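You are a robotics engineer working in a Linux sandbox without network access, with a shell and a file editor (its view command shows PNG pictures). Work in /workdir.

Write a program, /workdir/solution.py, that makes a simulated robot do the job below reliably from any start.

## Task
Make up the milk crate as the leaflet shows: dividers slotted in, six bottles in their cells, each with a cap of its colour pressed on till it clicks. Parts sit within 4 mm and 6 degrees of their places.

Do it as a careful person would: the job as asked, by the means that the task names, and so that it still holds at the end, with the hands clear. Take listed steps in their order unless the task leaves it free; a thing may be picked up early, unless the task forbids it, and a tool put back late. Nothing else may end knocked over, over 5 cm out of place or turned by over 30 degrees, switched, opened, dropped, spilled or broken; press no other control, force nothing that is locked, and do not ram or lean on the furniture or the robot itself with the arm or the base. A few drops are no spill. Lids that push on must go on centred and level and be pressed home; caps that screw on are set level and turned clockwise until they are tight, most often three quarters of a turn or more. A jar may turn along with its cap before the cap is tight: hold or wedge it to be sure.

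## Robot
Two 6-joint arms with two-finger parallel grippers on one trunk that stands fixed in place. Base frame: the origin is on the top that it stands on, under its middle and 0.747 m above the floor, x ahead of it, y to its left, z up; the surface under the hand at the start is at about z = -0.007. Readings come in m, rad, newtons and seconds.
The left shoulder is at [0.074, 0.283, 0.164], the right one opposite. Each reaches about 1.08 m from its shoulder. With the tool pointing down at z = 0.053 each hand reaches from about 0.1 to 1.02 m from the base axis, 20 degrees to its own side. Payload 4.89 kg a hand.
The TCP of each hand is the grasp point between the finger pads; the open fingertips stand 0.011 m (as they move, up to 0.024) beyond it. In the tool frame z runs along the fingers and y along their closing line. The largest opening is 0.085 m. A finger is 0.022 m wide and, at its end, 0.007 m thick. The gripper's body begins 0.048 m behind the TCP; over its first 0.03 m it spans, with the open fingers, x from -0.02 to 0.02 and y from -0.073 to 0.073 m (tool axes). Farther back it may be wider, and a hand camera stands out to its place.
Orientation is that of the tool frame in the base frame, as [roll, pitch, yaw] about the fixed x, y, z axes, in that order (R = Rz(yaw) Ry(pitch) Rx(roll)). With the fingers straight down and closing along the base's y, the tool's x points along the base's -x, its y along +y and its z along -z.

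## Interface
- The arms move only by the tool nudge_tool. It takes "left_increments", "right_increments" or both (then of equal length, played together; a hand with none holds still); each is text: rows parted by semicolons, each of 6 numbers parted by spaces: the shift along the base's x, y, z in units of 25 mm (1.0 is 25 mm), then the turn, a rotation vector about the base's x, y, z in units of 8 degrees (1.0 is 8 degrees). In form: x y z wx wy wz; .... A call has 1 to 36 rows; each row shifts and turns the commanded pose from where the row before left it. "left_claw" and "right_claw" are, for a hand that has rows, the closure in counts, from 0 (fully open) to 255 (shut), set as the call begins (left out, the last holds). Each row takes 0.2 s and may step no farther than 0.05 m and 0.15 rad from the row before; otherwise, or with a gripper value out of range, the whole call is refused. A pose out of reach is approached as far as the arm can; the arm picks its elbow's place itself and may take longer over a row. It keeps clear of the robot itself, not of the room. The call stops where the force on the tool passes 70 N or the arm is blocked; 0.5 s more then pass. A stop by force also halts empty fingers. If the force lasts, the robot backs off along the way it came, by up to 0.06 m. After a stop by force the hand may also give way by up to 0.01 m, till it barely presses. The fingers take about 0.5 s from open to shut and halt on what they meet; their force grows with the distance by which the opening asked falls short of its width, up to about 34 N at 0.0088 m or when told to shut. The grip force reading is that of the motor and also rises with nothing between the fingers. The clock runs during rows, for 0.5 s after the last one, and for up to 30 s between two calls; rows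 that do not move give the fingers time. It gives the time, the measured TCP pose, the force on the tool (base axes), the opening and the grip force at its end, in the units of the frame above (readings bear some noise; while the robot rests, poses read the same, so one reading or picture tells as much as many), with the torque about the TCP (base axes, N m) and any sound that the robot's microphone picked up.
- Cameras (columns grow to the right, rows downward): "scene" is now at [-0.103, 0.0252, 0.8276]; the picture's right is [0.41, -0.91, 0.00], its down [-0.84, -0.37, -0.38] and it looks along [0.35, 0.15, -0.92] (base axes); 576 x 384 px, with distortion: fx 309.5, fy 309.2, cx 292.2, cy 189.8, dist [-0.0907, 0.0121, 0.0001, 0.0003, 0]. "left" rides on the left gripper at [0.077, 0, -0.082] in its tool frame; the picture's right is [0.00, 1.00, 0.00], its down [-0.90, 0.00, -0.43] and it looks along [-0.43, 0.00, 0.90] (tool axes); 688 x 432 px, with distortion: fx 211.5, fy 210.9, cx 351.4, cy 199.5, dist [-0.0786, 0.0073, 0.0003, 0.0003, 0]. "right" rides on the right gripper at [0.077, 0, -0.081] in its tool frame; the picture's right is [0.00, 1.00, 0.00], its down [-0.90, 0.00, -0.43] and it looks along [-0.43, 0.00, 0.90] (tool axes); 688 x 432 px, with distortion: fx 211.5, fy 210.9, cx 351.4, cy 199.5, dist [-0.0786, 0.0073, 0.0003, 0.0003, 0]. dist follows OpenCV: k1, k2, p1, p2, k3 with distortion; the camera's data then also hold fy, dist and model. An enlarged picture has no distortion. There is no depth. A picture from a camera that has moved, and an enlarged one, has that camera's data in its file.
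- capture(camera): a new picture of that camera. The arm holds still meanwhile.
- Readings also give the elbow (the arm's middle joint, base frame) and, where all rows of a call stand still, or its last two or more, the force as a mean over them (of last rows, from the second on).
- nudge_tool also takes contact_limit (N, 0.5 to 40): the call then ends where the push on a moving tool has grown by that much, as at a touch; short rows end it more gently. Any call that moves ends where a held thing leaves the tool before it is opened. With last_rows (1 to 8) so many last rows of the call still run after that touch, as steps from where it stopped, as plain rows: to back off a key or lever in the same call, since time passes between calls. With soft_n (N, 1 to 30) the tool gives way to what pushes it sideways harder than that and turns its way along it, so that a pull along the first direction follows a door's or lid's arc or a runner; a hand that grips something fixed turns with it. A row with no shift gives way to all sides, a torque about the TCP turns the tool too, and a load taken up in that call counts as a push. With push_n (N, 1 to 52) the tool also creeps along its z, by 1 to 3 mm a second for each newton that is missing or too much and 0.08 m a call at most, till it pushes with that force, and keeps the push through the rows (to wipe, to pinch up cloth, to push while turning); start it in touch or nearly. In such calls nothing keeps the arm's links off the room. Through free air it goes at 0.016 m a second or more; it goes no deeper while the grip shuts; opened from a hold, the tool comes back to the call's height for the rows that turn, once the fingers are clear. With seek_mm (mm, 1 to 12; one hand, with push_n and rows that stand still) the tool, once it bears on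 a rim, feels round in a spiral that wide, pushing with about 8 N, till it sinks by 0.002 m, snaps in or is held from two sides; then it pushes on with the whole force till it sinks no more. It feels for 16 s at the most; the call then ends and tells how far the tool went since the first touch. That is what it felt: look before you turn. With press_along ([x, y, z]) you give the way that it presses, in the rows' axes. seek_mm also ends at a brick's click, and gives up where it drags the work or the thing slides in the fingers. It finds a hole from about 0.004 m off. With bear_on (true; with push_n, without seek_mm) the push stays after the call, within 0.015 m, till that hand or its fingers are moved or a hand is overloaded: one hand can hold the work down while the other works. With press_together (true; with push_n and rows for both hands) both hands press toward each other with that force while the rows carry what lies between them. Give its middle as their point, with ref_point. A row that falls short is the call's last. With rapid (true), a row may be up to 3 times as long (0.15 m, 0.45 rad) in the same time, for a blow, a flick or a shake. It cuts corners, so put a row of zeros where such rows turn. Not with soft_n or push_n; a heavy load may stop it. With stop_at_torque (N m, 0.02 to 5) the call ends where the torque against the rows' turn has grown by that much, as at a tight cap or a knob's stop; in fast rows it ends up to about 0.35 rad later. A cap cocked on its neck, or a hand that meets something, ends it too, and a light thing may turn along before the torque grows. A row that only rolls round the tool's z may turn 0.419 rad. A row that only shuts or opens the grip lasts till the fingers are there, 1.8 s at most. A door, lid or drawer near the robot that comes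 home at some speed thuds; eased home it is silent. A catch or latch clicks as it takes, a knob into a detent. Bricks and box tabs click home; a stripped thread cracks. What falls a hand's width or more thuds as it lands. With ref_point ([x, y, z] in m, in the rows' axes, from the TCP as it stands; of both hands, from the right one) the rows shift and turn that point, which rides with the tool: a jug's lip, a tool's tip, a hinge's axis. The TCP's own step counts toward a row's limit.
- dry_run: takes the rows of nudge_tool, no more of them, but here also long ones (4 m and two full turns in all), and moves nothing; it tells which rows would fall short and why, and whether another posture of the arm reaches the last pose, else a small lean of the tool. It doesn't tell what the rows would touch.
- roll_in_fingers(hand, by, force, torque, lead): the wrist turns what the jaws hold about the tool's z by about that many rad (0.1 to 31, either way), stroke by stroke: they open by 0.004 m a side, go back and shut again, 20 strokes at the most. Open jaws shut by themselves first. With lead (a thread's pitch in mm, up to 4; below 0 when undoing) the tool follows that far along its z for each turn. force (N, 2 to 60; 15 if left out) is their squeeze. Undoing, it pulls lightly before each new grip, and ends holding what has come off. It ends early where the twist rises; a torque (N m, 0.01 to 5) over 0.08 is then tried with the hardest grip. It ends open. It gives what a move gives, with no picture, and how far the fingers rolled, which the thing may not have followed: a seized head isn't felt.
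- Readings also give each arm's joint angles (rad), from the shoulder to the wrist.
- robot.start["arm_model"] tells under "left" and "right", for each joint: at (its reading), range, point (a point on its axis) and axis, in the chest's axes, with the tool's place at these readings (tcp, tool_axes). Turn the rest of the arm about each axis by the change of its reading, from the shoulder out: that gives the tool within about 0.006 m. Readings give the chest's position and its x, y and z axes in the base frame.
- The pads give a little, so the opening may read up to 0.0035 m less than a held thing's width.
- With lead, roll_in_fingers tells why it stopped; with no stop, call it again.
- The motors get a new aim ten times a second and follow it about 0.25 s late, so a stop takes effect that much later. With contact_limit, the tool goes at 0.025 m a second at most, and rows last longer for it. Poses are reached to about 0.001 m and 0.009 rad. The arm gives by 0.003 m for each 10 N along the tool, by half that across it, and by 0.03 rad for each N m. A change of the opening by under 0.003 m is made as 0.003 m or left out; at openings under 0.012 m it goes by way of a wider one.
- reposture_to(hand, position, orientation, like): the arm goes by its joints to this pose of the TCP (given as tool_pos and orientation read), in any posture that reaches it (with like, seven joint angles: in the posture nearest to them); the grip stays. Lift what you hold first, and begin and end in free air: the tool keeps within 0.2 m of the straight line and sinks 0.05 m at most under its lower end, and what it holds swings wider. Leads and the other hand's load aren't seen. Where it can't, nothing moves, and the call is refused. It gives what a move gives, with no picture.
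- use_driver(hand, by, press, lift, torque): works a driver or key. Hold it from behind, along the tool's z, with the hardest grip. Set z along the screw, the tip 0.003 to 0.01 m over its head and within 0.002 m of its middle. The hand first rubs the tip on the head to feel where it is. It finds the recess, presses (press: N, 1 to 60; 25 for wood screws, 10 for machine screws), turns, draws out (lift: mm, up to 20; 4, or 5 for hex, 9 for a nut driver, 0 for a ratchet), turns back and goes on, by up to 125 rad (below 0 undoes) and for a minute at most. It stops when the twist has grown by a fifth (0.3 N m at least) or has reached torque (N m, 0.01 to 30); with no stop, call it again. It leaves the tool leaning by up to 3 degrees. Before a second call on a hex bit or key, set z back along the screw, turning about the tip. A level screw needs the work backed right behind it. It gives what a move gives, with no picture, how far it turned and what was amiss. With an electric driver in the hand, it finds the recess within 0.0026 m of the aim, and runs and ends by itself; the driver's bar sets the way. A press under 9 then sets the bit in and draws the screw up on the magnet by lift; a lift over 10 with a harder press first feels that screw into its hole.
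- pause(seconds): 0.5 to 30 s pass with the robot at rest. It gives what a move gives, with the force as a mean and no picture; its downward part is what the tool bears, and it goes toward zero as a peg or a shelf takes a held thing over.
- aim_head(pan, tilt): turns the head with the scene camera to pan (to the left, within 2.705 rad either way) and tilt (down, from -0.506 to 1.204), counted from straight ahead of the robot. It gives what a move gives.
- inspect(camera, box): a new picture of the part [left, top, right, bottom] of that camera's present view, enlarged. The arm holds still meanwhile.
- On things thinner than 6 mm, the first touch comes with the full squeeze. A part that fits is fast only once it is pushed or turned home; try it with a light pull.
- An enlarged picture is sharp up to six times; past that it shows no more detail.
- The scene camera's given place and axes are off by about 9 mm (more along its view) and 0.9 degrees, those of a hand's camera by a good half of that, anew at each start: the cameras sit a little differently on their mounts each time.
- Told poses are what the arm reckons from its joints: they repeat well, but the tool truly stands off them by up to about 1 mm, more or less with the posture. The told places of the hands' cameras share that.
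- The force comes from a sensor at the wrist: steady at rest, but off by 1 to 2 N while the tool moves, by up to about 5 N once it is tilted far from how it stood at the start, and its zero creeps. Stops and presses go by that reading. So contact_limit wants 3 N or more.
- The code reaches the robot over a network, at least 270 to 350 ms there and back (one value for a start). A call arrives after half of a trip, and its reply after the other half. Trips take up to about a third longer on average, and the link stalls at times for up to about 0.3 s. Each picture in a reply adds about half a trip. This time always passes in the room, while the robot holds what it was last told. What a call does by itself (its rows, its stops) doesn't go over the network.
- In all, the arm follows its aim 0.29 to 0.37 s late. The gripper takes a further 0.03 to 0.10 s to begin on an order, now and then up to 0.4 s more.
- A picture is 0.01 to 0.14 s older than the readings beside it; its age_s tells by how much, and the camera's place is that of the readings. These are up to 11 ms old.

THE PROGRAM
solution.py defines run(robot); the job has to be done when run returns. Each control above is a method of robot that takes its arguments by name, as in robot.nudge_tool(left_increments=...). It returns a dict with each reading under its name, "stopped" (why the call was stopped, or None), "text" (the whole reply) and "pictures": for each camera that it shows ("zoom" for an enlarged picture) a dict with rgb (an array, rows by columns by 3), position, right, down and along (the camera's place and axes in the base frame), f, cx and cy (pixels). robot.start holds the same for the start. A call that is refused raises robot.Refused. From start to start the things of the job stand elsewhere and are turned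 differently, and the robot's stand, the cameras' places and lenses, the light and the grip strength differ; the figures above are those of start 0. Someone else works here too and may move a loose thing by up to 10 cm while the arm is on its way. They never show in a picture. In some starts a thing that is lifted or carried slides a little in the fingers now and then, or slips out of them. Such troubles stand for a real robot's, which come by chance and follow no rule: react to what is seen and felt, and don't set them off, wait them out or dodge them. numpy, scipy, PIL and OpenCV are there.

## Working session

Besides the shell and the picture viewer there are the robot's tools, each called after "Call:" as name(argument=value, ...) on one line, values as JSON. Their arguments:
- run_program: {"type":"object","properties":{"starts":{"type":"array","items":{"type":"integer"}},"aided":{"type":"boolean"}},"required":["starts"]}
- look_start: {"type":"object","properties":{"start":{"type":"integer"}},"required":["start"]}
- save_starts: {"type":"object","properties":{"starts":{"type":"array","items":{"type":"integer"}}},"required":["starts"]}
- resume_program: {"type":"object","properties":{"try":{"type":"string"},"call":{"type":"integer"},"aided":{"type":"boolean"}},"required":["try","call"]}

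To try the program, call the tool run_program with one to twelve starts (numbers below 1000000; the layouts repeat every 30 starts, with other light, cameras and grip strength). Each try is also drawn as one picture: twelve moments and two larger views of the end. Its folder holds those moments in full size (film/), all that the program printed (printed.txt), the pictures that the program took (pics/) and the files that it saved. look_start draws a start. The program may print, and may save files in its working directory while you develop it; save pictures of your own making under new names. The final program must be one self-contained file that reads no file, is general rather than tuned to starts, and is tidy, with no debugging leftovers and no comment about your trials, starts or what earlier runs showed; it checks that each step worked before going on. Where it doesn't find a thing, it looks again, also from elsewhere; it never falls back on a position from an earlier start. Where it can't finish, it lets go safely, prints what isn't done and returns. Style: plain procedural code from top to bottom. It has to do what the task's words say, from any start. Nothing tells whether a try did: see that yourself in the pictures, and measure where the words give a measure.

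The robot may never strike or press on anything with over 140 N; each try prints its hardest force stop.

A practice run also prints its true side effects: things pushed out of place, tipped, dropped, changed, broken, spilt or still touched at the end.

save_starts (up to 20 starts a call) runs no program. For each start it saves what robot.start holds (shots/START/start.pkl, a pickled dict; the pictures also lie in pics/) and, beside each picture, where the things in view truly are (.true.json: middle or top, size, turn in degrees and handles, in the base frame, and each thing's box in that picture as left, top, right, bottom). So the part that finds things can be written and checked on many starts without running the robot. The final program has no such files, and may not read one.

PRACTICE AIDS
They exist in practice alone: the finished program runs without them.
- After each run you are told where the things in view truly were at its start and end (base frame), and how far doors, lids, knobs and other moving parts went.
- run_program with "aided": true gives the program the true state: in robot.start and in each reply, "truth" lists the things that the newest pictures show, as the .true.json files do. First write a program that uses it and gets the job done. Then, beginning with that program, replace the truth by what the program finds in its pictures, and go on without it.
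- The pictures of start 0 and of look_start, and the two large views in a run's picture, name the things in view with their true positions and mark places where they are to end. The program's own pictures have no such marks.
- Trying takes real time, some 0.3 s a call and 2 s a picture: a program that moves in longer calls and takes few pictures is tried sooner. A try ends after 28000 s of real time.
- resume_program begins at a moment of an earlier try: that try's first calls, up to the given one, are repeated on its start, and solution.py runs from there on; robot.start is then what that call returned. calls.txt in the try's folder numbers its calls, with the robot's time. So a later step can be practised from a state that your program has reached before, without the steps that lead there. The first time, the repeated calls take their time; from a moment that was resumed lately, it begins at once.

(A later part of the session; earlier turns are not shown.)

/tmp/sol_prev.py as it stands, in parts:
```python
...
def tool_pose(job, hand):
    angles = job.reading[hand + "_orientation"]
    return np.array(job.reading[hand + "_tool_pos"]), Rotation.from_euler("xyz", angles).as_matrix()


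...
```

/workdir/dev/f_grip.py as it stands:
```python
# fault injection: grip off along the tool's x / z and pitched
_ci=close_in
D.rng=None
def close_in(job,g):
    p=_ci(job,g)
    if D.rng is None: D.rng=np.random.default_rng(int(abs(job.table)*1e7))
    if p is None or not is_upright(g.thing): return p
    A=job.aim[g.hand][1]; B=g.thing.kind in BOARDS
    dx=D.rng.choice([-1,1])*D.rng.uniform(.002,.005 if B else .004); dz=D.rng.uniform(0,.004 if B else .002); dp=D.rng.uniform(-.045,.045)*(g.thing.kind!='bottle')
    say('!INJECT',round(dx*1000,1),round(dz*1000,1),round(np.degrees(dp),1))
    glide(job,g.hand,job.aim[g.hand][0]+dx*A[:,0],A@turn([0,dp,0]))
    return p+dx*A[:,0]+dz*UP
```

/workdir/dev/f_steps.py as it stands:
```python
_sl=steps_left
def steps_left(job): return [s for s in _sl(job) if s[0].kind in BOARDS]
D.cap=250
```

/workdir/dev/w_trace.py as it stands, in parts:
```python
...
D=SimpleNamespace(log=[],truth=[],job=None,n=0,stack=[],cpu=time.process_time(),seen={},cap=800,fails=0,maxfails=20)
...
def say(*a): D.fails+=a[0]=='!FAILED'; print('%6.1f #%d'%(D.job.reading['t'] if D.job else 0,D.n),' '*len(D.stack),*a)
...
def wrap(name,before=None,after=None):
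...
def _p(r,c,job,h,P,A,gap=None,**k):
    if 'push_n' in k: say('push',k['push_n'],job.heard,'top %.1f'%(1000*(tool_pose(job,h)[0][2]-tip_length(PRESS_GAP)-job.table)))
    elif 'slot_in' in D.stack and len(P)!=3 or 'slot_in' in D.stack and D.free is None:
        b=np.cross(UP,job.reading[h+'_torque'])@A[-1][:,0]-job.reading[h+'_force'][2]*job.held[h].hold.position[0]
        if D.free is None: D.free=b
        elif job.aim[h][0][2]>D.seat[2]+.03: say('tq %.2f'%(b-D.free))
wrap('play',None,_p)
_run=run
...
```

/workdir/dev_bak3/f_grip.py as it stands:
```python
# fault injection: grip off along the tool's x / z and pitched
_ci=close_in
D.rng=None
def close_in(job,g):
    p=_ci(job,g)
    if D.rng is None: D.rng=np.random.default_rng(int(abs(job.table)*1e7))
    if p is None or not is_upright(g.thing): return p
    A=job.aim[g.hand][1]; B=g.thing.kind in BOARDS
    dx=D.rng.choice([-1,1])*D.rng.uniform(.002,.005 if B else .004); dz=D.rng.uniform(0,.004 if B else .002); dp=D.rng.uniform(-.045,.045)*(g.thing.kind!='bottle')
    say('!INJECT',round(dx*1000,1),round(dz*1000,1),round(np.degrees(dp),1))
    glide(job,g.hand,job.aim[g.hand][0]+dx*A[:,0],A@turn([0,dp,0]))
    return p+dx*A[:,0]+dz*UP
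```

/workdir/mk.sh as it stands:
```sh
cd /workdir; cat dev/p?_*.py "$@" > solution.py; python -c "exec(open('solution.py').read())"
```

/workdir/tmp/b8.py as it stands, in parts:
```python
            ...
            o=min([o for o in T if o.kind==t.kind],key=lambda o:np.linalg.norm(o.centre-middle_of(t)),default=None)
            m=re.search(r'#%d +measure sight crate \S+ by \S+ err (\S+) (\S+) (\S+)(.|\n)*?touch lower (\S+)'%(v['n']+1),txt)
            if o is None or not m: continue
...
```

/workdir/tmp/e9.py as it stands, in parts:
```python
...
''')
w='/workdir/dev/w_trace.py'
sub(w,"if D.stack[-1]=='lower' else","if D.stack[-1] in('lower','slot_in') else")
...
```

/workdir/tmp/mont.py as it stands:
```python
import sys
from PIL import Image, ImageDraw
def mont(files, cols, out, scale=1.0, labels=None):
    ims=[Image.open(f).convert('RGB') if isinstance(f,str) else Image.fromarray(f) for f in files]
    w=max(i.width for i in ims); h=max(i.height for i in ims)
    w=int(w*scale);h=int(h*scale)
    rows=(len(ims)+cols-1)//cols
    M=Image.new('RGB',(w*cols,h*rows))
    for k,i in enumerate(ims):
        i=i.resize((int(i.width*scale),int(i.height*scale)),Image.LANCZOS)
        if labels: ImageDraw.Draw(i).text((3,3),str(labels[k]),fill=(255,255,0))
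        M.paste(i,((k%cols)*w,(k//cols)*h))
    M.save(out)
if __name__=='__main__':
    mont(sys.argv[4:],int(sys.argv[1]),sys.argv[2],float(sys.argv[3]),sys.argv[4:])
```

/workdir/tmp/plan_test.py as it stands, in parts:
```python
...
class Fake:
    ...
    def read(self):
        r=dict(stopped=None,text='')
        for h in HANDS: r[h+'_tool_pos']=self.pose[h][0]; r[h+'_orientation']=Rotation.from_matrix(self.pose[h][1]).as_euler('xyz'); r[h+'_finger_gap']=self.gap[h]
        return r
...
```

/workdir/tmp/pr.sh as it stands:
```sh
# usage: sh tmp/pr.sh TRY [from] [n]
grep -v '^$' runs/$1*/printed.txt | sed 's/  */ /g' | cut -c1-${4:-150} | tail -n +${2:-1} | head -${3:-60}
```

```bash
cd /workdir && python - <<'EOF'
s=open('dev/w_trace.py').read()
a=s.index("        b=np.cross(UP,job.reading[h+'_torque'])"); b=s.index("wrap('play',None,_p)")
s=s[:a]+"""        F=np.array(job.reading[h+'_force']); b=np.array([np.cross(UP,job.reading[h+'_torque'])@A[-1][:,0]-F[2]*job.held[h].hold.position[0],F@A[-1][:,0],F[2],np.cross(UP,job.reading[h+'_torque']-np.cross(.15*UP,F))@A[-1][:,0]])
        if D.free is None: D.free=b
        elif job.aim[h][0][2]>D.seat[2]+.03: say('tq %.2f fx %.1f fz %.1f ts %.2f'%tuple(b-D.free),'at %.1f'%(1000*(tool_pose(job,h)[0][2]-D.seat[2])),'hx %.1f'%(1000*job.held[h].hold.position[0]))
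"""+s[b:]
open('dev/w_trace.py','w').write(s)
EOF
sh mk.sh dev/w_trace.py dev/f_steps.py dev/f_grip.py
```

```text
(no output)
```

Call:
run_program(starts=[241,251,256,260], aided=true)

```text
start 241: the program ran to its end; ended at 291 s after 147 calls; force stops 0; side effects: none; picture: runs/039_start241/film.png
truly, at the start (base frame, m): milk crate middle [0.299, -0.011, 0.026], turned -72.0 degrees; long divider middle [0.448, -0.216, 0.038], turned -77.0 degrees; short divider middle [0.36, -0.235, 0.038], turned -77.0 degrees; short divider middle [0.404, -0.225, 0.038], turned -77.0 degrees; whole milk bottle middle [0.034, 0.152, 0.066], turned -130.0 degrees; whole milk bottle middle [0.151, -0.031, 0.066], turned 167.0 degrees; semi-skimmed milk bottle middle [0.191, 0.222, 0.021], turned 59.0 degrees; semi-skimmed milk bottle middle [0.409, 0.237, 0.066], turned -78.0 degrees; skimmed milk bottle middle [0.327, 0.247, 0.021], turned -54.0 degrees; skimmed milk bottle middle [0.433, 0.32, 0.066], turned 14.0 degrees; blue bottle cap middle [0.442, 0.072, 0.0], turned 18.0 degrees; blue bottle cap middle [0.163, 0.158, 0.0], turned 41.0 degrees; green bottle cap middle [0.457, -0.028, 0.0], turned 18.0 degrees; green bottle cap middle [0.207, -0.24, 0.0], turned 111.0 degrees; red bottle cap middle [0.338, -0.354, 0.0], turned -3.0 degrees; red bottle cap middle [0.179, -0.141, 0.0], turned 54.0 degrees
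truly, at the end (base frame, m): milk crate middle [0.302, -0.01, 0.026], turned -73.0 degrees; long divider middle [0.302, -0.011, 0.038], turned -73.0 degrees; short divider middle [0.293, 0.02, 0.038], turned 17.0 degrees; short divider middle [0.311, -0.041, 0.038], turned 16.0 degrees; whole milk bottle middle [0.034, 0.152, 0.066], turned -130.0 degrees; whole milk bottle middle [0.151, -0.031, 0.066], turned 167.0 degrees; semi-skimmed milk bottle middle [0.191, 0.222, 0.021], turned 59.0 degrees; semi-skimmed milk bottle middle [0.409, 0.237, 0.066], turned -78.0 degrees; skimmed milk bottle middle [0.327, 0.247, 0.021], turned -54.0 degrees; skimmed milk bottle middle [0.433, 0.32, 0.066], turned 14.0 degrees; blue bottle cap middle [0.442, 0.072, 0.0], turned 18.0 degrees; blue bottle cap middle [0.163, 0.158, 0.0], turned 41.0 degrees; green bottle cap middle [0.457, -0.028, 0.0], turned 18.0 degrees; green bottle cap middle [0.207, -0.24, 0.0], turned 111.0 degrees; red bottle cap middle [0.338, -0.354, 0.0], turned -3.0 degrees; red bottle cap middle [0.179, -0.141, 0.0], turned 54.0 degrees

start 251: the program ran to its end; ended at 404 s after 202 calls; force stops 0; side effects: none; picture: runs/039_start251/film.png
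truly, at the start (base frame, m): milk crate middle [0.319, -0.023, 0.032], turned -69.0 degrees; long divider middle [0.434, -0.265, 0.044], turned -104.0 degrees; short divider middle [0.347, -0.243, 0.044], turned -104.0 degrees; short divider middle [0.391, -0.254, 0.044], turned -104.0 degrees; whole milk bottle middle [0.421, 0.173, 0.072], turned -110.0 degrees; whole milk bottle middle [0.438, 0.285, 0.072], turned 174.0 degrees; semi-skimmed milk bottle middle [0.248, 0.189, 0.072], turned -54.0 degrees; semi-skimmed milk bottle middle [0.215, 0.315, 0.072], turned -27.0 degrees; skimmed milk bottle middle [0.1, 0.035, 0.072], turned 111.0 degrees; skimmed milk bottle middle [0.051, 0.119, 0.072], turned 64.0 degrees; blue bottle cap middle [0.167, -0.063, 0.006], turned 36.0 degrees; blue bottle cap middle [0.471, -0.098, 0.006], turned -115.0 degrees; green bottle cap middle [0.229, -0.196, 0.006], turned 132.0 degrees; green bottle cap middle [0.268, -0.298, 0.006], turned 115.0 degrees; red bottle cap middle [0.303, -0.442, 0.006], turned 57.0 degrees; red bottle cap middle [0.459, 0.012, 0.006], turned 80.0 degrees
truly, at the end (base frame, m): milk crate middle [0.317, -0.024, 0.032], turned -69.0 degrees; long divider middle [0.317, -0.023, 0.044], turned -69.0 degrees; short divider middle [0.305, 0.006, 0.044], turned -160.0 degrees; short divider middle [0.328, -0.054, 0.044], turned 21.0 degrees; whole milk bottle middle [0.421, 0.173, 0.072], turned -110.0 degrees; whole milk bottle middle [0.438, 0.285, 0.072], turned 174.0 degrees; semi-skimmed milk bottle middle [0.248, 0.189, 0.072], turned -54.0 degrees; semi-skimmed milk bottle middle [0.215, 0.315, 0.072], turned -27.0 degrees; skimmed milk bottle middle [0.1, 0.035, 0.072], turned 111.0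 degrees; skimmed milk bottle middle [0.051, 0.119, 0.072], turned 64.0 degrees; blue bottle cap middle [0.167, -0.063, 0.006], turned 36.0 degrees; blue bottle cap middle [0.471, -0.098, 0.006], turned -115.0 degrees; green bottle cap middle [0.229, -0.196, 0.006], turned 132.0 degrees; green bottle cap middle [0.268, -0.298, 0.006], turned 115.0 degrees; red bottle cap middle [0.303, -0.442, 0.006], turned 57.0 degrees; red bottle cap middle [0.459, 0.012, 0.006], turned 80.0 degrees

start 256: the program ran to its end; ended at 562 s after 251 calls; force stops 0; side effects: none; picture: runs/039_start256/film.png
truly, at the start (base frame, m): milk crate middle [0.324, -0.145, 0.029], turned -173.0 degrees; long divider middle [0.431, -0.332, 0.041], turned -83.0 degrees; short divider middle [0.342, -0.343, 0.041], turned -83.0 degrees; short divider middle [0.386, -0.337, 0.041], turned -83.0 degrees; whole milk bottle middle [0.35, 0.005, 0.069], turned -69.0 degrees; whole milk bottle middle [0.218, 0.337, 0.069], turned 87.0 degrees; semi-skimmed milk bottle middle [0.248, 0.149, 0.069], turned -92.0 degrees; semi-skimmed milk bottle middle [0.354, 0.164, 0.069], turned 161.0 degrees; skimmed milk bottle middle [0.032, 0.154, 0.069], turned 101.0 degrees; skimmed milk bottle middle [0.224, 0.045, 0.069], turned 84.0 degrees; blue bottle cap middle [0.085, -0.089, 0.003], turned 51.0 degrees; blue bottle cap middle [0.223, -0.295, 0.003], turned -13.0 degrees; green bottle cap middle [0.371, -0.471, 0.003], turned 30.0 degrees; green bottle cap middle [0.075, -0.305, 0.003], turned 63.0 degrees; red bottle cap middle [0.269, -0.399, 0.003], turned -6.0 degrees; red bottle cap middle [0.086, -0.195, 0.003], turned 13.0 degrees
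truly, at the end (base frame, m): milk crate middle [0.324, -0.147, 0.029], turned -173.0 degrees; long divider middle [0.323, -0.147, 0.041], turned 7.0 degrees; short divider middle [0.355, -0.143, 0.041], turned -82.0 degrees; short divider middle [0.385, -0.338, 0.041], turned -83.0 degrees; whole milk bottle middle [0.35, 0.005, 0.069], turned -69.0 degrees; whole milk bottle middle [0.218, 0.337, 0.069], turned 87.0 degrees; semi-skimmed milk bottle middle [0.248, 0.149, 0.069], turned -92.0 degrees; semi-skimmed milk bottle middle [0.354, 0.164, 0.069], turned 161.0 degrees; skimmed milk bottle middle [0.032, 0.154, 0.069], turned 101.0 degrees; skimmed milk bottle middle [0.224, 0.045, 0.069], turned 84.0 degrees; blue bottle cap middle [0.085, -0.089, 0.003], turned 51.0 degrees; blue bottle cap middle [0.223, -0.295, 0.003], turned -13.0 degrees; green bottle cap middle [0.371, -0.471, 0.003], turned 30.0 degrees; green bottle cap middle [0.075, -0.305, 0.003], turned 63.0 degrees; red bottle cap middle [0.269, -0.399, 0.003], turned -6.0 degrees; red bottle cap middle [0.086, -0.195, 0.003], turned 13.0 degrees

start 260: the program ran to its end; ended at 310 s after 159 calls; force stops 0; side effects: none; picture: runs/039_start260/film.png
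truly, at the start (base frame, m): milk crate middle [0.297, 0.033, 0.026], turned -2.0 degrees; long divider middle [0.395, -0.235, 0.038], turned -91.0 degrees; short divider middle [0.305, -0.234, 0.038], turned -91.0 degrees; short divider middle [0.35, -0.235, 0.038], turned -91.0 degrees; whole milk bottle middle [0.239, 0.226, 0.066], turned -30.0 degrees; whole milk bottle middle [0.265, 0.325, 0.066], turned 95.0 degrees; semi-skimmed milk bottle middle [0.142, 0.197, 0.066], turned -48.0 degrees; semi-skimmed milk bottle middle [0.392, 0.392, 0.066], turned -106.0 degrees; skimmed milk bottle middle [0.53, 0.257, 0.066], turned 41.0 degrees; skimmed milk bottle middle [0.432, 0.168, 0.066], turned -127.0 degrees; blue bottle cap middle [0.215, -0.083, 0.0], turned 54.0 degrees; blue bottle cap middle [0.212, -0.195, 0.0], turned -81.0 degrees; green bottle cap middle [0.503, -0.403, 0.0], turned 175.0 degrees; green bottle cap middle [0.402, -0.402, 0.0], turned 144.0 degrees; red bottle cap middle [0.447, -0.062, 0.0], turned 151.0 degrees; red bottle cap middle [0.333, -0.101, 0.0], turned 38.0 degrees
truly, at the end (base frame, m): milk crate middle [0.297, 0.037, 0.026], turned -2.0 degrees; long divider middle [0.297, 0.037, 0.038], turned 178.0 degrees; short divider middle [0.265, 0.039, 0.038], turned -91.0 degrees; short divider middle [0.33, 0.037, 0.038], turned -92.0 degrees; whole milk bottle middle [0.239, 0.226, 0.066], turned -30.0 degrees; whole milk bottle middle [0.265, 0.325, 0.066], turned 95.0 degrees; semi-skimmed milk bottle middle [0.142, 0.197, 0.066], turned -48.0 degrees; semi-skimmed milk bottle middle [0.392, 0.392, 0.066], turned -106.0 degrees; skimmed milk bottle middle [0.53, 0.257, 0.066], turned 41.0 degrees; skimmed milk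 bottle middle [0.432, 0.168, 0.066], turned -127.0 degrees; blue bottle cap middle [0.215, -0.083, 0.0], turned 54.0 degrees; blue bottle cap middle [0.212, -0.195, 0.0], turned -81.0 degrees; green bottle cap middle [0.503, -0.403, 0.0], turned 175.0 degrees; green bottle cap middle [0.402, -0.402, 0.0], turned 144.0 degrees; red bottle cap middle [0.447, -0.062, 0.0], turned 151.0 degrees; red bottle cap middle [0.333, -0.101, 0.0], turned 38.0 degrees
```

```bash
cd /workdir && for s in 256 251; do echo == $s; grep 'tq \|touch lower\|!\|---' runs/039_start$s/printed.txt | sed 's/  */ /g' | cut -c1-90 | cut -d' ' -f3- | paste -sd'|' | sed 's/|---/\n---/g; s/FAILED slot_in [^|]*|/FAILED\n/g; s/touch lower/T/g; s/#[0-9]* //g'; done
```

```text
== 256
!measure survey rack 0.08 by 0.0 |--- long divider right cost 0.0 [ 0.402 -0.386 0.005] -> [0. 0. 0.008] cpu 35|!measure close_in rack 0.10 by 0.0 ?|!SEARCH []|!FAILED take [0.0853, 0.0853]|!BOARD True 6 [ 0.43 -0.33 0.041] 1 err -0.7 1.6 0.0 yaw 0.6|--- long divider right cost 2.0 !MAKESHIFT 0.004 [ 0.431 -0.33 0.004] -> [0. 0.|!INJECT 2.0 3.8 2.2|tq 0.04 fx -0.1 fz 0.3 ts 0.03 at 61.5 hx 0.0|tq 0.01 fx 0.1 fz 0.1 ts 0.03 at 56.9 hx 0.0|T 56.9|tq 0.15 fx -0.2 fz 2.0 ts 0.12 at 56.5 hx 0.0|tq 0.20 fx -0.3 fz 1.2 ts 0.15 at 55.9 hx 1.6|T 55.9|tq 0.28 fx -0.0 fz 2.5 ts 0.28 at 56.0 hx 1.6|tq 0.12 fx 0.1 fz 1.0 ts 0.14 at 56.3 hx 3.2|T 56.3|tq 0.21 fx -1.1 fz 2.3 ts 0.05 at 56.1 hx 3.2|tq 0.02 fx 0.1 fz 0.8 ts 0.04 at 52.3 hx 4.8|T 0.0|--- short divider left cost 0.0 [ 0.384 -0.298 0.005] -> [0.032 0. 0.008] cpu |!INJECT 4.2 1.5 2.6|!FAILED pinch [0.026, 0.026]|!SEARCH []|!FAILED take [0.0848, 0.0848]|!BOARD True 5 [ 0.339 -0.344 0.04 ] 2 err -2.6 -0.7 -0.6 yaw 0.6|--- short divider left cost 0.0 [ 0.386 -0.337 0.005] -> [0.032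 0. 0.008] cpu |!INJECT 2.5 3.3 -0.6|!FAILED pinch [0.026, 0.0848]|!SEARCH []|!FAILED take [0.0848, 0.0848]|!BOARD True 5 [ 0.387 -0.338 0.04 ] 2 err 1.3 -0.6 -0.5 yaw 0.8|!BOARD True 6 [ 0.34 -0.344 0.041] 1 err -1.9 -1.2 0.5 yaw 0.2|--- short divider right cost 0.0 [ 0.339 -0.344 0.004] -> [0.032 0. 0.008] cpu|!INJECT 5.0 1.0 1.6|tq 0.00 fx -0.3 fz 0.8 ts -0.02 at 62.1 hx 22.0|tq -0.06 fx 0.4 fz 1.1 ts 0.01 at 57.8 hx 22.0|T 57.8|tq -0.19 fx 0.6 fz 3.3 ts -0.02 at 57.7 hx 22.0|tq -0.04 fx -0.0 fz 1.4 ts -0.02 at 57.7 hx 20.4|T 57.7|tq -0.14 fx 0.3 fz 3.6 ts -0.02 at 57.6 hx 20.4|tq 0.03 fx -0.2 fz 0.7 ts 0.01 at 53.8 hx 18.8|T -0.2|!BOARD True 4 [ 0.385 -0.337 0.044] 3 err -0.2 1.1 2.7 yaw 0.9|--- short divider right cost 0.0 [ 0.385 -0.335 0.007] -> [-0.032 0. 0.008] cp|!CAPPED
== 251
--- long divider right cost 0.0 [ 0.432 -0.267 0.007] -> [0. 0. 0.008] cpu 33|!INJECT 2.5 3.5 2.0|tq -0.00 fx -0.0 fz 0.6 ts -0.01 at 61.8 hx 0.0|tq -0.22 fx 0.4 fz 2.1 ts -0.17 at 56.6 hx 0.0|T 56.6|tq -0.26 fx 1.3 fz 3.5 ts -0.06 at 56.4 hx 0.0|tq -0.03 fx -1.1 fz 1.7 ts -0.20 at 56.4 hx -1.6|T 56.4|tq -0.08 fx 0.2 fz 3.1 ts -0.05 at 56.2 hx -1.6|tq 0.00 fx 0.1 fz 0.0 ts 0.01 at 52.1 hx -3.2|T 0.6|--- short divider right cost 0.0 [ 0.39 -0.254 0.007] -> [0.032 0. 0.008] cpu 3|!INJECT 2.3 1.5 1.5|tq 0.14 fx -1.3 fz 1.5 ts -0.02 at 61.8 hx 22.0|tq 0.09 fx -0.3 fz 1.4 ts 0.08 at 53.8 hx 22.0|!FAILED
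tq 0.11 fx -0.7 fz 0.5 ts 0.01 at 62.0 hx 23.6|tq -0.03 fx -0.2 fz 1.9 ts -0.02 at 57.7 hx 23.6|T 57.7|tq -0.17 fx -0.3 fz 3.9 ts -0.13 at 57.6 hx 23.6|tq 0.06 fx -0.8 fz 1.7 ts -0.01 at 57.9 hx 22.0|T 57.9|tq -0.02 fx -1.3 fz 4.1 ts -0.12 at 57.8 hx 22.0|tq -0.02 fx 1.0 fz 1.8 ts 0.16 at 53.7 hx 20.4|T 0.0|--- short divider right cost 0.0 [ 0.346 -0.243 0.007] -> [-0.032 0. 0.008] cp|!INJECT -3.7 0.6 -0.0|tq -0.12 fx 0.7 fz 0.4 ts -0.00 at 62.4 hx 22.0|tq 0.00 fx -0.3 fz 2.2 ts 0.01 at 55.0 hx 22.0|T 55.0|tq 0.01 fx -1.0 fz 2.1 ts -0.09 at 54.2 hx 22.0|!FAILED
tq -0.03 fx 0.1 fz -0.2 ts -0.02 at 61.8 hx 23.6|tq -0.12 fx 0.9 fz 0.3 ts 0.02 at 53.6 hx 23.6|!FAILED
tq 0.12 fx -1.0 fz 0.6 ts -0.01 at 61.8 hx 22.0|tq 0.26 fx -0.8 fz 2.1 ts 0.18 at 57.8 hx 22.0|T 57.8|tq 0.25 fx -1.1 fz 3.2 ts 0.15 at 57.6 hx 22.0|tq 0.11 fx -1.8 fz 0.6 ts -0.15 at 53.4 hx 23.6|!FAILED
tq -0.10 fx 0.6 fz 1.0 ts 0.01 at 61.5 hx 25.2|tq -0.08 fx -0.5 fz 1.9 ts -0.10 at 54.0 hx 25.2|T -0.1
```

```bash
cd /workdir && sh tmp/pr.sh 039_start256 1 75 170 | grep -v 'tq '; cat tmp/b6.py tmp/dv.py
```

```text
 1.3 #1 search 
 24.6 #16 stock 7 False ['cap'] [('blue bottle', [0.355, -0.008, 0.023], 'lying')]
 51.1 #19 stock 9 True [] [('green cap', [0.263, 0.154, 0.002], '')]
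 80.2 #38 calibrate left 6 True err -0.5 -1.1 0.5 yaw 0.2
 80.2 #38 !measure survey rack 0.08 by 0.0 
 80.2 #38 stock 15 True [] [('blue cap', [0.225, -0.298, 0.004], ''), ('blue cap', [0.085, -0.091, 0.004], ''), ('blue bottle', [0.219, 0.334, 0.049], ''), ('blue bottle'
 80.2 #38 survey done, table -0.0035 cpu 34
 121.7 #57 calibrate right 6 True err -0.6 -0.7 0.6 yaw 0.4
 121.7 #57 --- long divider right cost 0.0 [ 0.402 -0.386 0.005] -> [0. 0. 0.008] cpu 35
 127.9 #59 !measure close_in rack 0.10 by 0.0 ?
 127.9 #59 !SEARCH []
 150.6 #73 stock 7 True [] []
 150.6 #73 !FAILED take [0.0853, 0.0853]
 176.0 #85 !BOARD True 6 [ 0.43 -0.33 0.041] 1 err -0.7 1.6 0.0 yaw 0.6
 176.0 #85 --- long divider right cost 2.0 !MAKESHIFT 0.004 [ 0.431 -0.33 0.004] -> [0. 0. 0.008] cpu 47
 191.9 #87 !INJECT 2.0 3.8 2.2
 231.3 #102 measure sight crate 0.59 by 0.4 err -0.5 1.0 -0.6 yaw 0.2
 241.5 #106 touch squar 10.1
 250.7 #110 touch lower 56.9
 256.7 #113 touch lower 55.9
 262.1 #116 touch lower 56.3
 272.6 #120 touch lower 0.0
 277.4 #125 measure sits_well crate 0.77 by 1.0 err -0.2 0.6 -0.6 yaw 0.4
 277.4 #125 measure sits_well long divider 0.45 by 0.6 err -0.2 1.3 -0.6 yaw 0.8
 277.4 #125 --- short divider left cost 0.0 [ 0.384 -0.298 0.005] -> [0.032 0. 0.008] cpu 48
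 283.9 #128 measure close_in rack 0.14 by 9.0 ?
 286.2 #130 measure close_in rack 0.16 by 0.2 ?
 288.1 #131 !INJECT 4.2 1.5 2.6
 297.3 #136 !FAILED pinch [0.026, 0.026]
 298.9 #137 !SEARCH []
 329.3 #152 stock 7 True [] []
 329.3 #152 !FAILED take [0.0848, 0.0848]
 357.9 #164 !BOARD True 5 [ 0.339 -0.344 0.04 ] 2 err -2.6 -0.7 -0.6 yaw 0.6
 357.9 #164 --- short divider left cost 0.0 [ 0.386 -0.337 0.005] -> [0.032 0. 0.008] cpu 59
 373.6 #166 measure close_in rack 0.27 by 2.2 ?
 376.1 #168 measure close_in rack 0.25 by 0.9 ?
 378.0 #169 !INJECT 2.5 3.3 -0.6
 387.6 #174 !FAILED pinch [0.026, 0.0848]
 389.2 #175 !SEARCH []
 418.4 #190 stock 7 True [] []
 418.4 #190 !FAILED take [0.0848, 0.0848]
 441.5 #200 !BOARD True 5 [ 0.387 -0.338 0.04 ] 2 err 1.3 -0.6 -0.5 yaw 0.8
 474.8 #212 !BOARD True 6 [ 0.34 -0.344 0.041] 1 err -1.9 -1.2 0.5 yaw 0.2
 474.8 #212 --- short divider right cost 0.0 [ 0.339 -0.344 0.004] -> [0.032 0. 0.008] cpu 81
 493.6 #214 !INJECT 5.0 1.0 1.6
 505.6 #222 measure sight crate 0.67 by 0.4 err -0.7 -0.6 -0.6 yaw 0.8
 515.7 #226 touch squar 12.6
 524.4 #230 touch lower 57.8
 530.0 #233 touch lower 57.7
 540.6 #237 touch lower -0.2
 547.0 #243 measure sits_well crate 0.84 by 0.8 err 0.1 -0.7 -0.6 yaw 0.4
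 547.0 #243 measure sits_well short divider 0.53 by 0.3 err 0.1 -0.3 -0.6 yaw 0.1
 560.9 #251 !BOARD True 4 [ 0.385 -0.337 0.044] 3 err -0.2 1.1 2.7 yaw 0.9
 560.9 #251 --- short divider right cost 0.0 [ 0.385 -0.335 0.007] -> [-0.032 0. 0.008] cpu 89
 560.9 #251 !CAPPED
 560.9 #251 end cpu 89
import sys; sys.path.insert(0,'tmp')
import dv; dv.allparts(); from dv import *
ims=[]
for a in sys.argv[2:]:
    s,n=map(int,a.split(':')); job,view,v=at(int(sys.argv[1]),s,n)
    ims.append(cv2.putText(cv2.resize(fitpad(view.rgb),None,fx=.75,fy=.75,interpolation=cv2.INTER_AREA),a,(5,20),0,.7,(255,255,0),2))
grid(ims,3)
import json,cv2,numpy as np,glob,pickle,os,sys
from PIL import Image
np.set_printoptions(precision=4,suppress=True,linewidth=200)
def load(f):
    j=json.load(open(f.replace('.png','.json'))); p={k:(np.array(v) if isinstance(v,list) else v) for k,v in j.items()}
    p['rgb']=np.array(Image.open(f).convert('RGB')); return p
def proj0(pic,P):
    d=np.array(P)-pic['position']; z=d@pic['along']; x=d@pic['right']/z; y=d@pic['down']/z
    k=pic.get('dist',np.zeros(5)); r2=x*x+y*y; g=1+k[0]*r2+k[1]*r2*r2
    return np.stack([pic['f']*x*g+pic['cx'],pic.get('fy',pic['f'])*y*g+pic['cy']],-1)
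def plane_img(pic,o,ax,ay,w,h,res,grid=0.05):
    U,V=np.meshgrid(np.arange(w)*res,np.arange(h)*res)
    P=np.array(o)+U[...,None]*np.array(ax)+V[...,None]*np.array(ay)
    im=cv2.remap(pic['rgb'],proj0(pic,P).astype(np.float32),None,cv2.INTER_LINEAR)
    if grid:
        n=int(round(grid/res)); im[::n,::3]=(255,255,0); im[::3,::n]=(255,255,0)
    return im
def save(im,f='tmp/m1.png'): Image.fromarray(im).save(f)
def load_survey(d):
    log,truth=pickle.load(open(d+'/survey.pkl','rb'))
    for v in log: v['rgb']=cv2.imdecode(v['rgb'],1)
    return log,truth
sys.path.insert(0,'/workdir/tmp')
from mont import mont
def load_log(d):
    log=pickle.load(open(d+'/log.pkl','rb'))
    for v in log: v['rgb']=cv2.imdecode(v['rgb'],1)
    return log
def parts(*n):
    for k in n: exec(open(glob.glob(f'/workdir/dev/p{k}_*.py')[0]).read(),globals())
SURVEYS=[d for d in sorted(glob.glob('/workdir/runs/00[89]_start*')+glob.glob('/workdir/runs/010_start*'),key=lambda d:int(d.split('start')[1])) if os.path.exists(d+'/survey.pkl')]
def new_job():
    return SimpleNamespace(table=-0.005,things=[],gains={},mounts={c:np.zeros(6) for c in ('scene','left','right')})
def pad(im): return cv2.copyMakeBorder(im,0,432-im.shape[0],0,688-im.shape[1],0)
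def truth_things(truth):
    T=[]
    for t in truth:
        k=[k for k in ('cap','bottle','crate','long divider','short divider','rack') if k in t['name']]
        if not k: continue
        n=t['name']; col='green' if 'semi' in n or 'green' in n else 'blue' if 'whole' in n or 'blue' in n else 'red' if k[0] in('cap','bottle') else 'wood'
        R=turn(np.radians(t['yaw'])*UP); p=np.array(t['centre'])-t['size'][2]/2*UP
        if t['tilt']>45:
            R=R@turn([-np.pi/2,0,0]); p=np.array(t['centre'])-R[:,2]*t['size'][2]/2
        o=new_thing(k[0],p,R,col); o.tilt=t['tilt']; o.centre=np.array(t['centre'])
        if not any(x.kind==o.kind and np.linalg.norm(x.centre-o.centre)<0.01 for x in T): T.append(o)
    return T
def fieldpic(job,v):
    f=lambda n:field(job,v,n)[...,None]
    return np.clip(f('wood')*[200,160,0]+f('red')*[255,0,0]+f('green')*[0,255,0]+f('blue')*[0,80,255]+f('paper')*[150,150,150],0,255).astype(np.uint8)
def draw(job,v,im,edges,p,R,col=(255,0,255)):
    e=(camera_pose(job,v)[0]-p)@R; on=np.sum((e-edges[:,:3])*edges[:,6:9],1)*np.sum((e-edges[:,:3])*edges[:,9:12],1)<0
    for x in edges[on]:
        u=project(job,v,p+np.array([x[:3]-x[3:6]*0.3,x[:3]+x[3:6]*0.3])@R.T)
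        cv2.line(im,*[tuple(int(round(a*16)) for a in w) for w in u],col,1,cv2.LINE_AA,4)
    return im
def fitpad(im):
    s=min(431.9/im.shape[0],687.9/im.shape[1])
    return pad(im if im.shape[:2]==(432,688) else cv2.resize(im,(int(im.shape[1]*s),int(im.shape[0]*s)),interpolation=cv2.INTER_AREA))
def mounts_for(d):
    n=d.split('start')[1]; f=[s for s in SURVEYS if s.endswith('start'+n)]
    return pickle.load(open(f[0]+'/mounts.pkl','rb')) if f else None
NEW=sorted(glob.glob('/workdir/runs/022_start*'),key=lambda d:int(d.split('start')[1]))
def mounts_for(d):
    n=d.split('start')[1]; f=[s for s in NEW+SURVEYS if s.endswith('start'+n)]
    return pickle.load(open(f[0]+'/mounts.pkl','rb')) if f else None
def mkview(job,v):
    job.aim=dict(v['tool']); job.reading={h+'_finger_gap':v['gap'][h] for h in v['gap']}
    return new_view(job,v['camera'],v)
def allparts(): parts(*'0123456789a')
def new_job():
    return SimpleNamespace(table=-0.005,things=[],gains={},mounts={c:np.zeros(6) for c in ('scene','left','right')},held=dict.fromkeys(HANDS),outlines=outlines(),calibrated=list(HANDS))
def trace(d): return pickle.load(open(d+'/log.pkl','rb'))
def restore(d,v):
    job=SimpleNamespace(**pickle.loads(v['state']),outlines=outlines())
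    vars(job).setdefault('snags',{h:[] for h in HANDS})
    if known(job,'rack'): note_rack(job)
    if 'camera' not in v: return job,None
    f=picfile(d,v)
    return job,new_view(job,v['camera'],dict(v,rgb=np.array(Image.open(f).convert('RGB'))))
def callmap(d): return [0]+[int(l.split()[0]) for l in open(d+'/calls.txt') if l.split()[-1] in('nudge_tool','capture','inspect','aim_head','pause')]
def picfile(d,v): return glob.glob('%s/pics/%03d_*.png'%(d,callmap(d)[v['n']]))[0]
def picfile(d,v): return [f for f in sorted(glob.glob(d+'/pics/*.png')) if not os.path.basename(f).startswith('000')][v['k']]
def at(run,s,n):
    d='/workdir/runs/%03d_start%d'%(run,s); v=[v for v in trace(d) if 'camera' in v and v['n']==n][0]
    job,view=restore(d,v); return job,view,v
def big(view,k=2):
    v=SimpleNamespace(**vars(view)); v.focal=view.focal*k; v.middle=view.middle*k+(k-1)/2; return v,cv2.resize(view.rgb,None,fx=k,fy=k,interpolation=cv2.INTER_CUBIC)
def grid(ims,cols):
    ims=list(ims)+[0*ims[0]]*(-len(ims)%cols); save(np.vstack([np.hstack(ims[i:i+cols]) for i in range(0,len(ims),cols)]))
```

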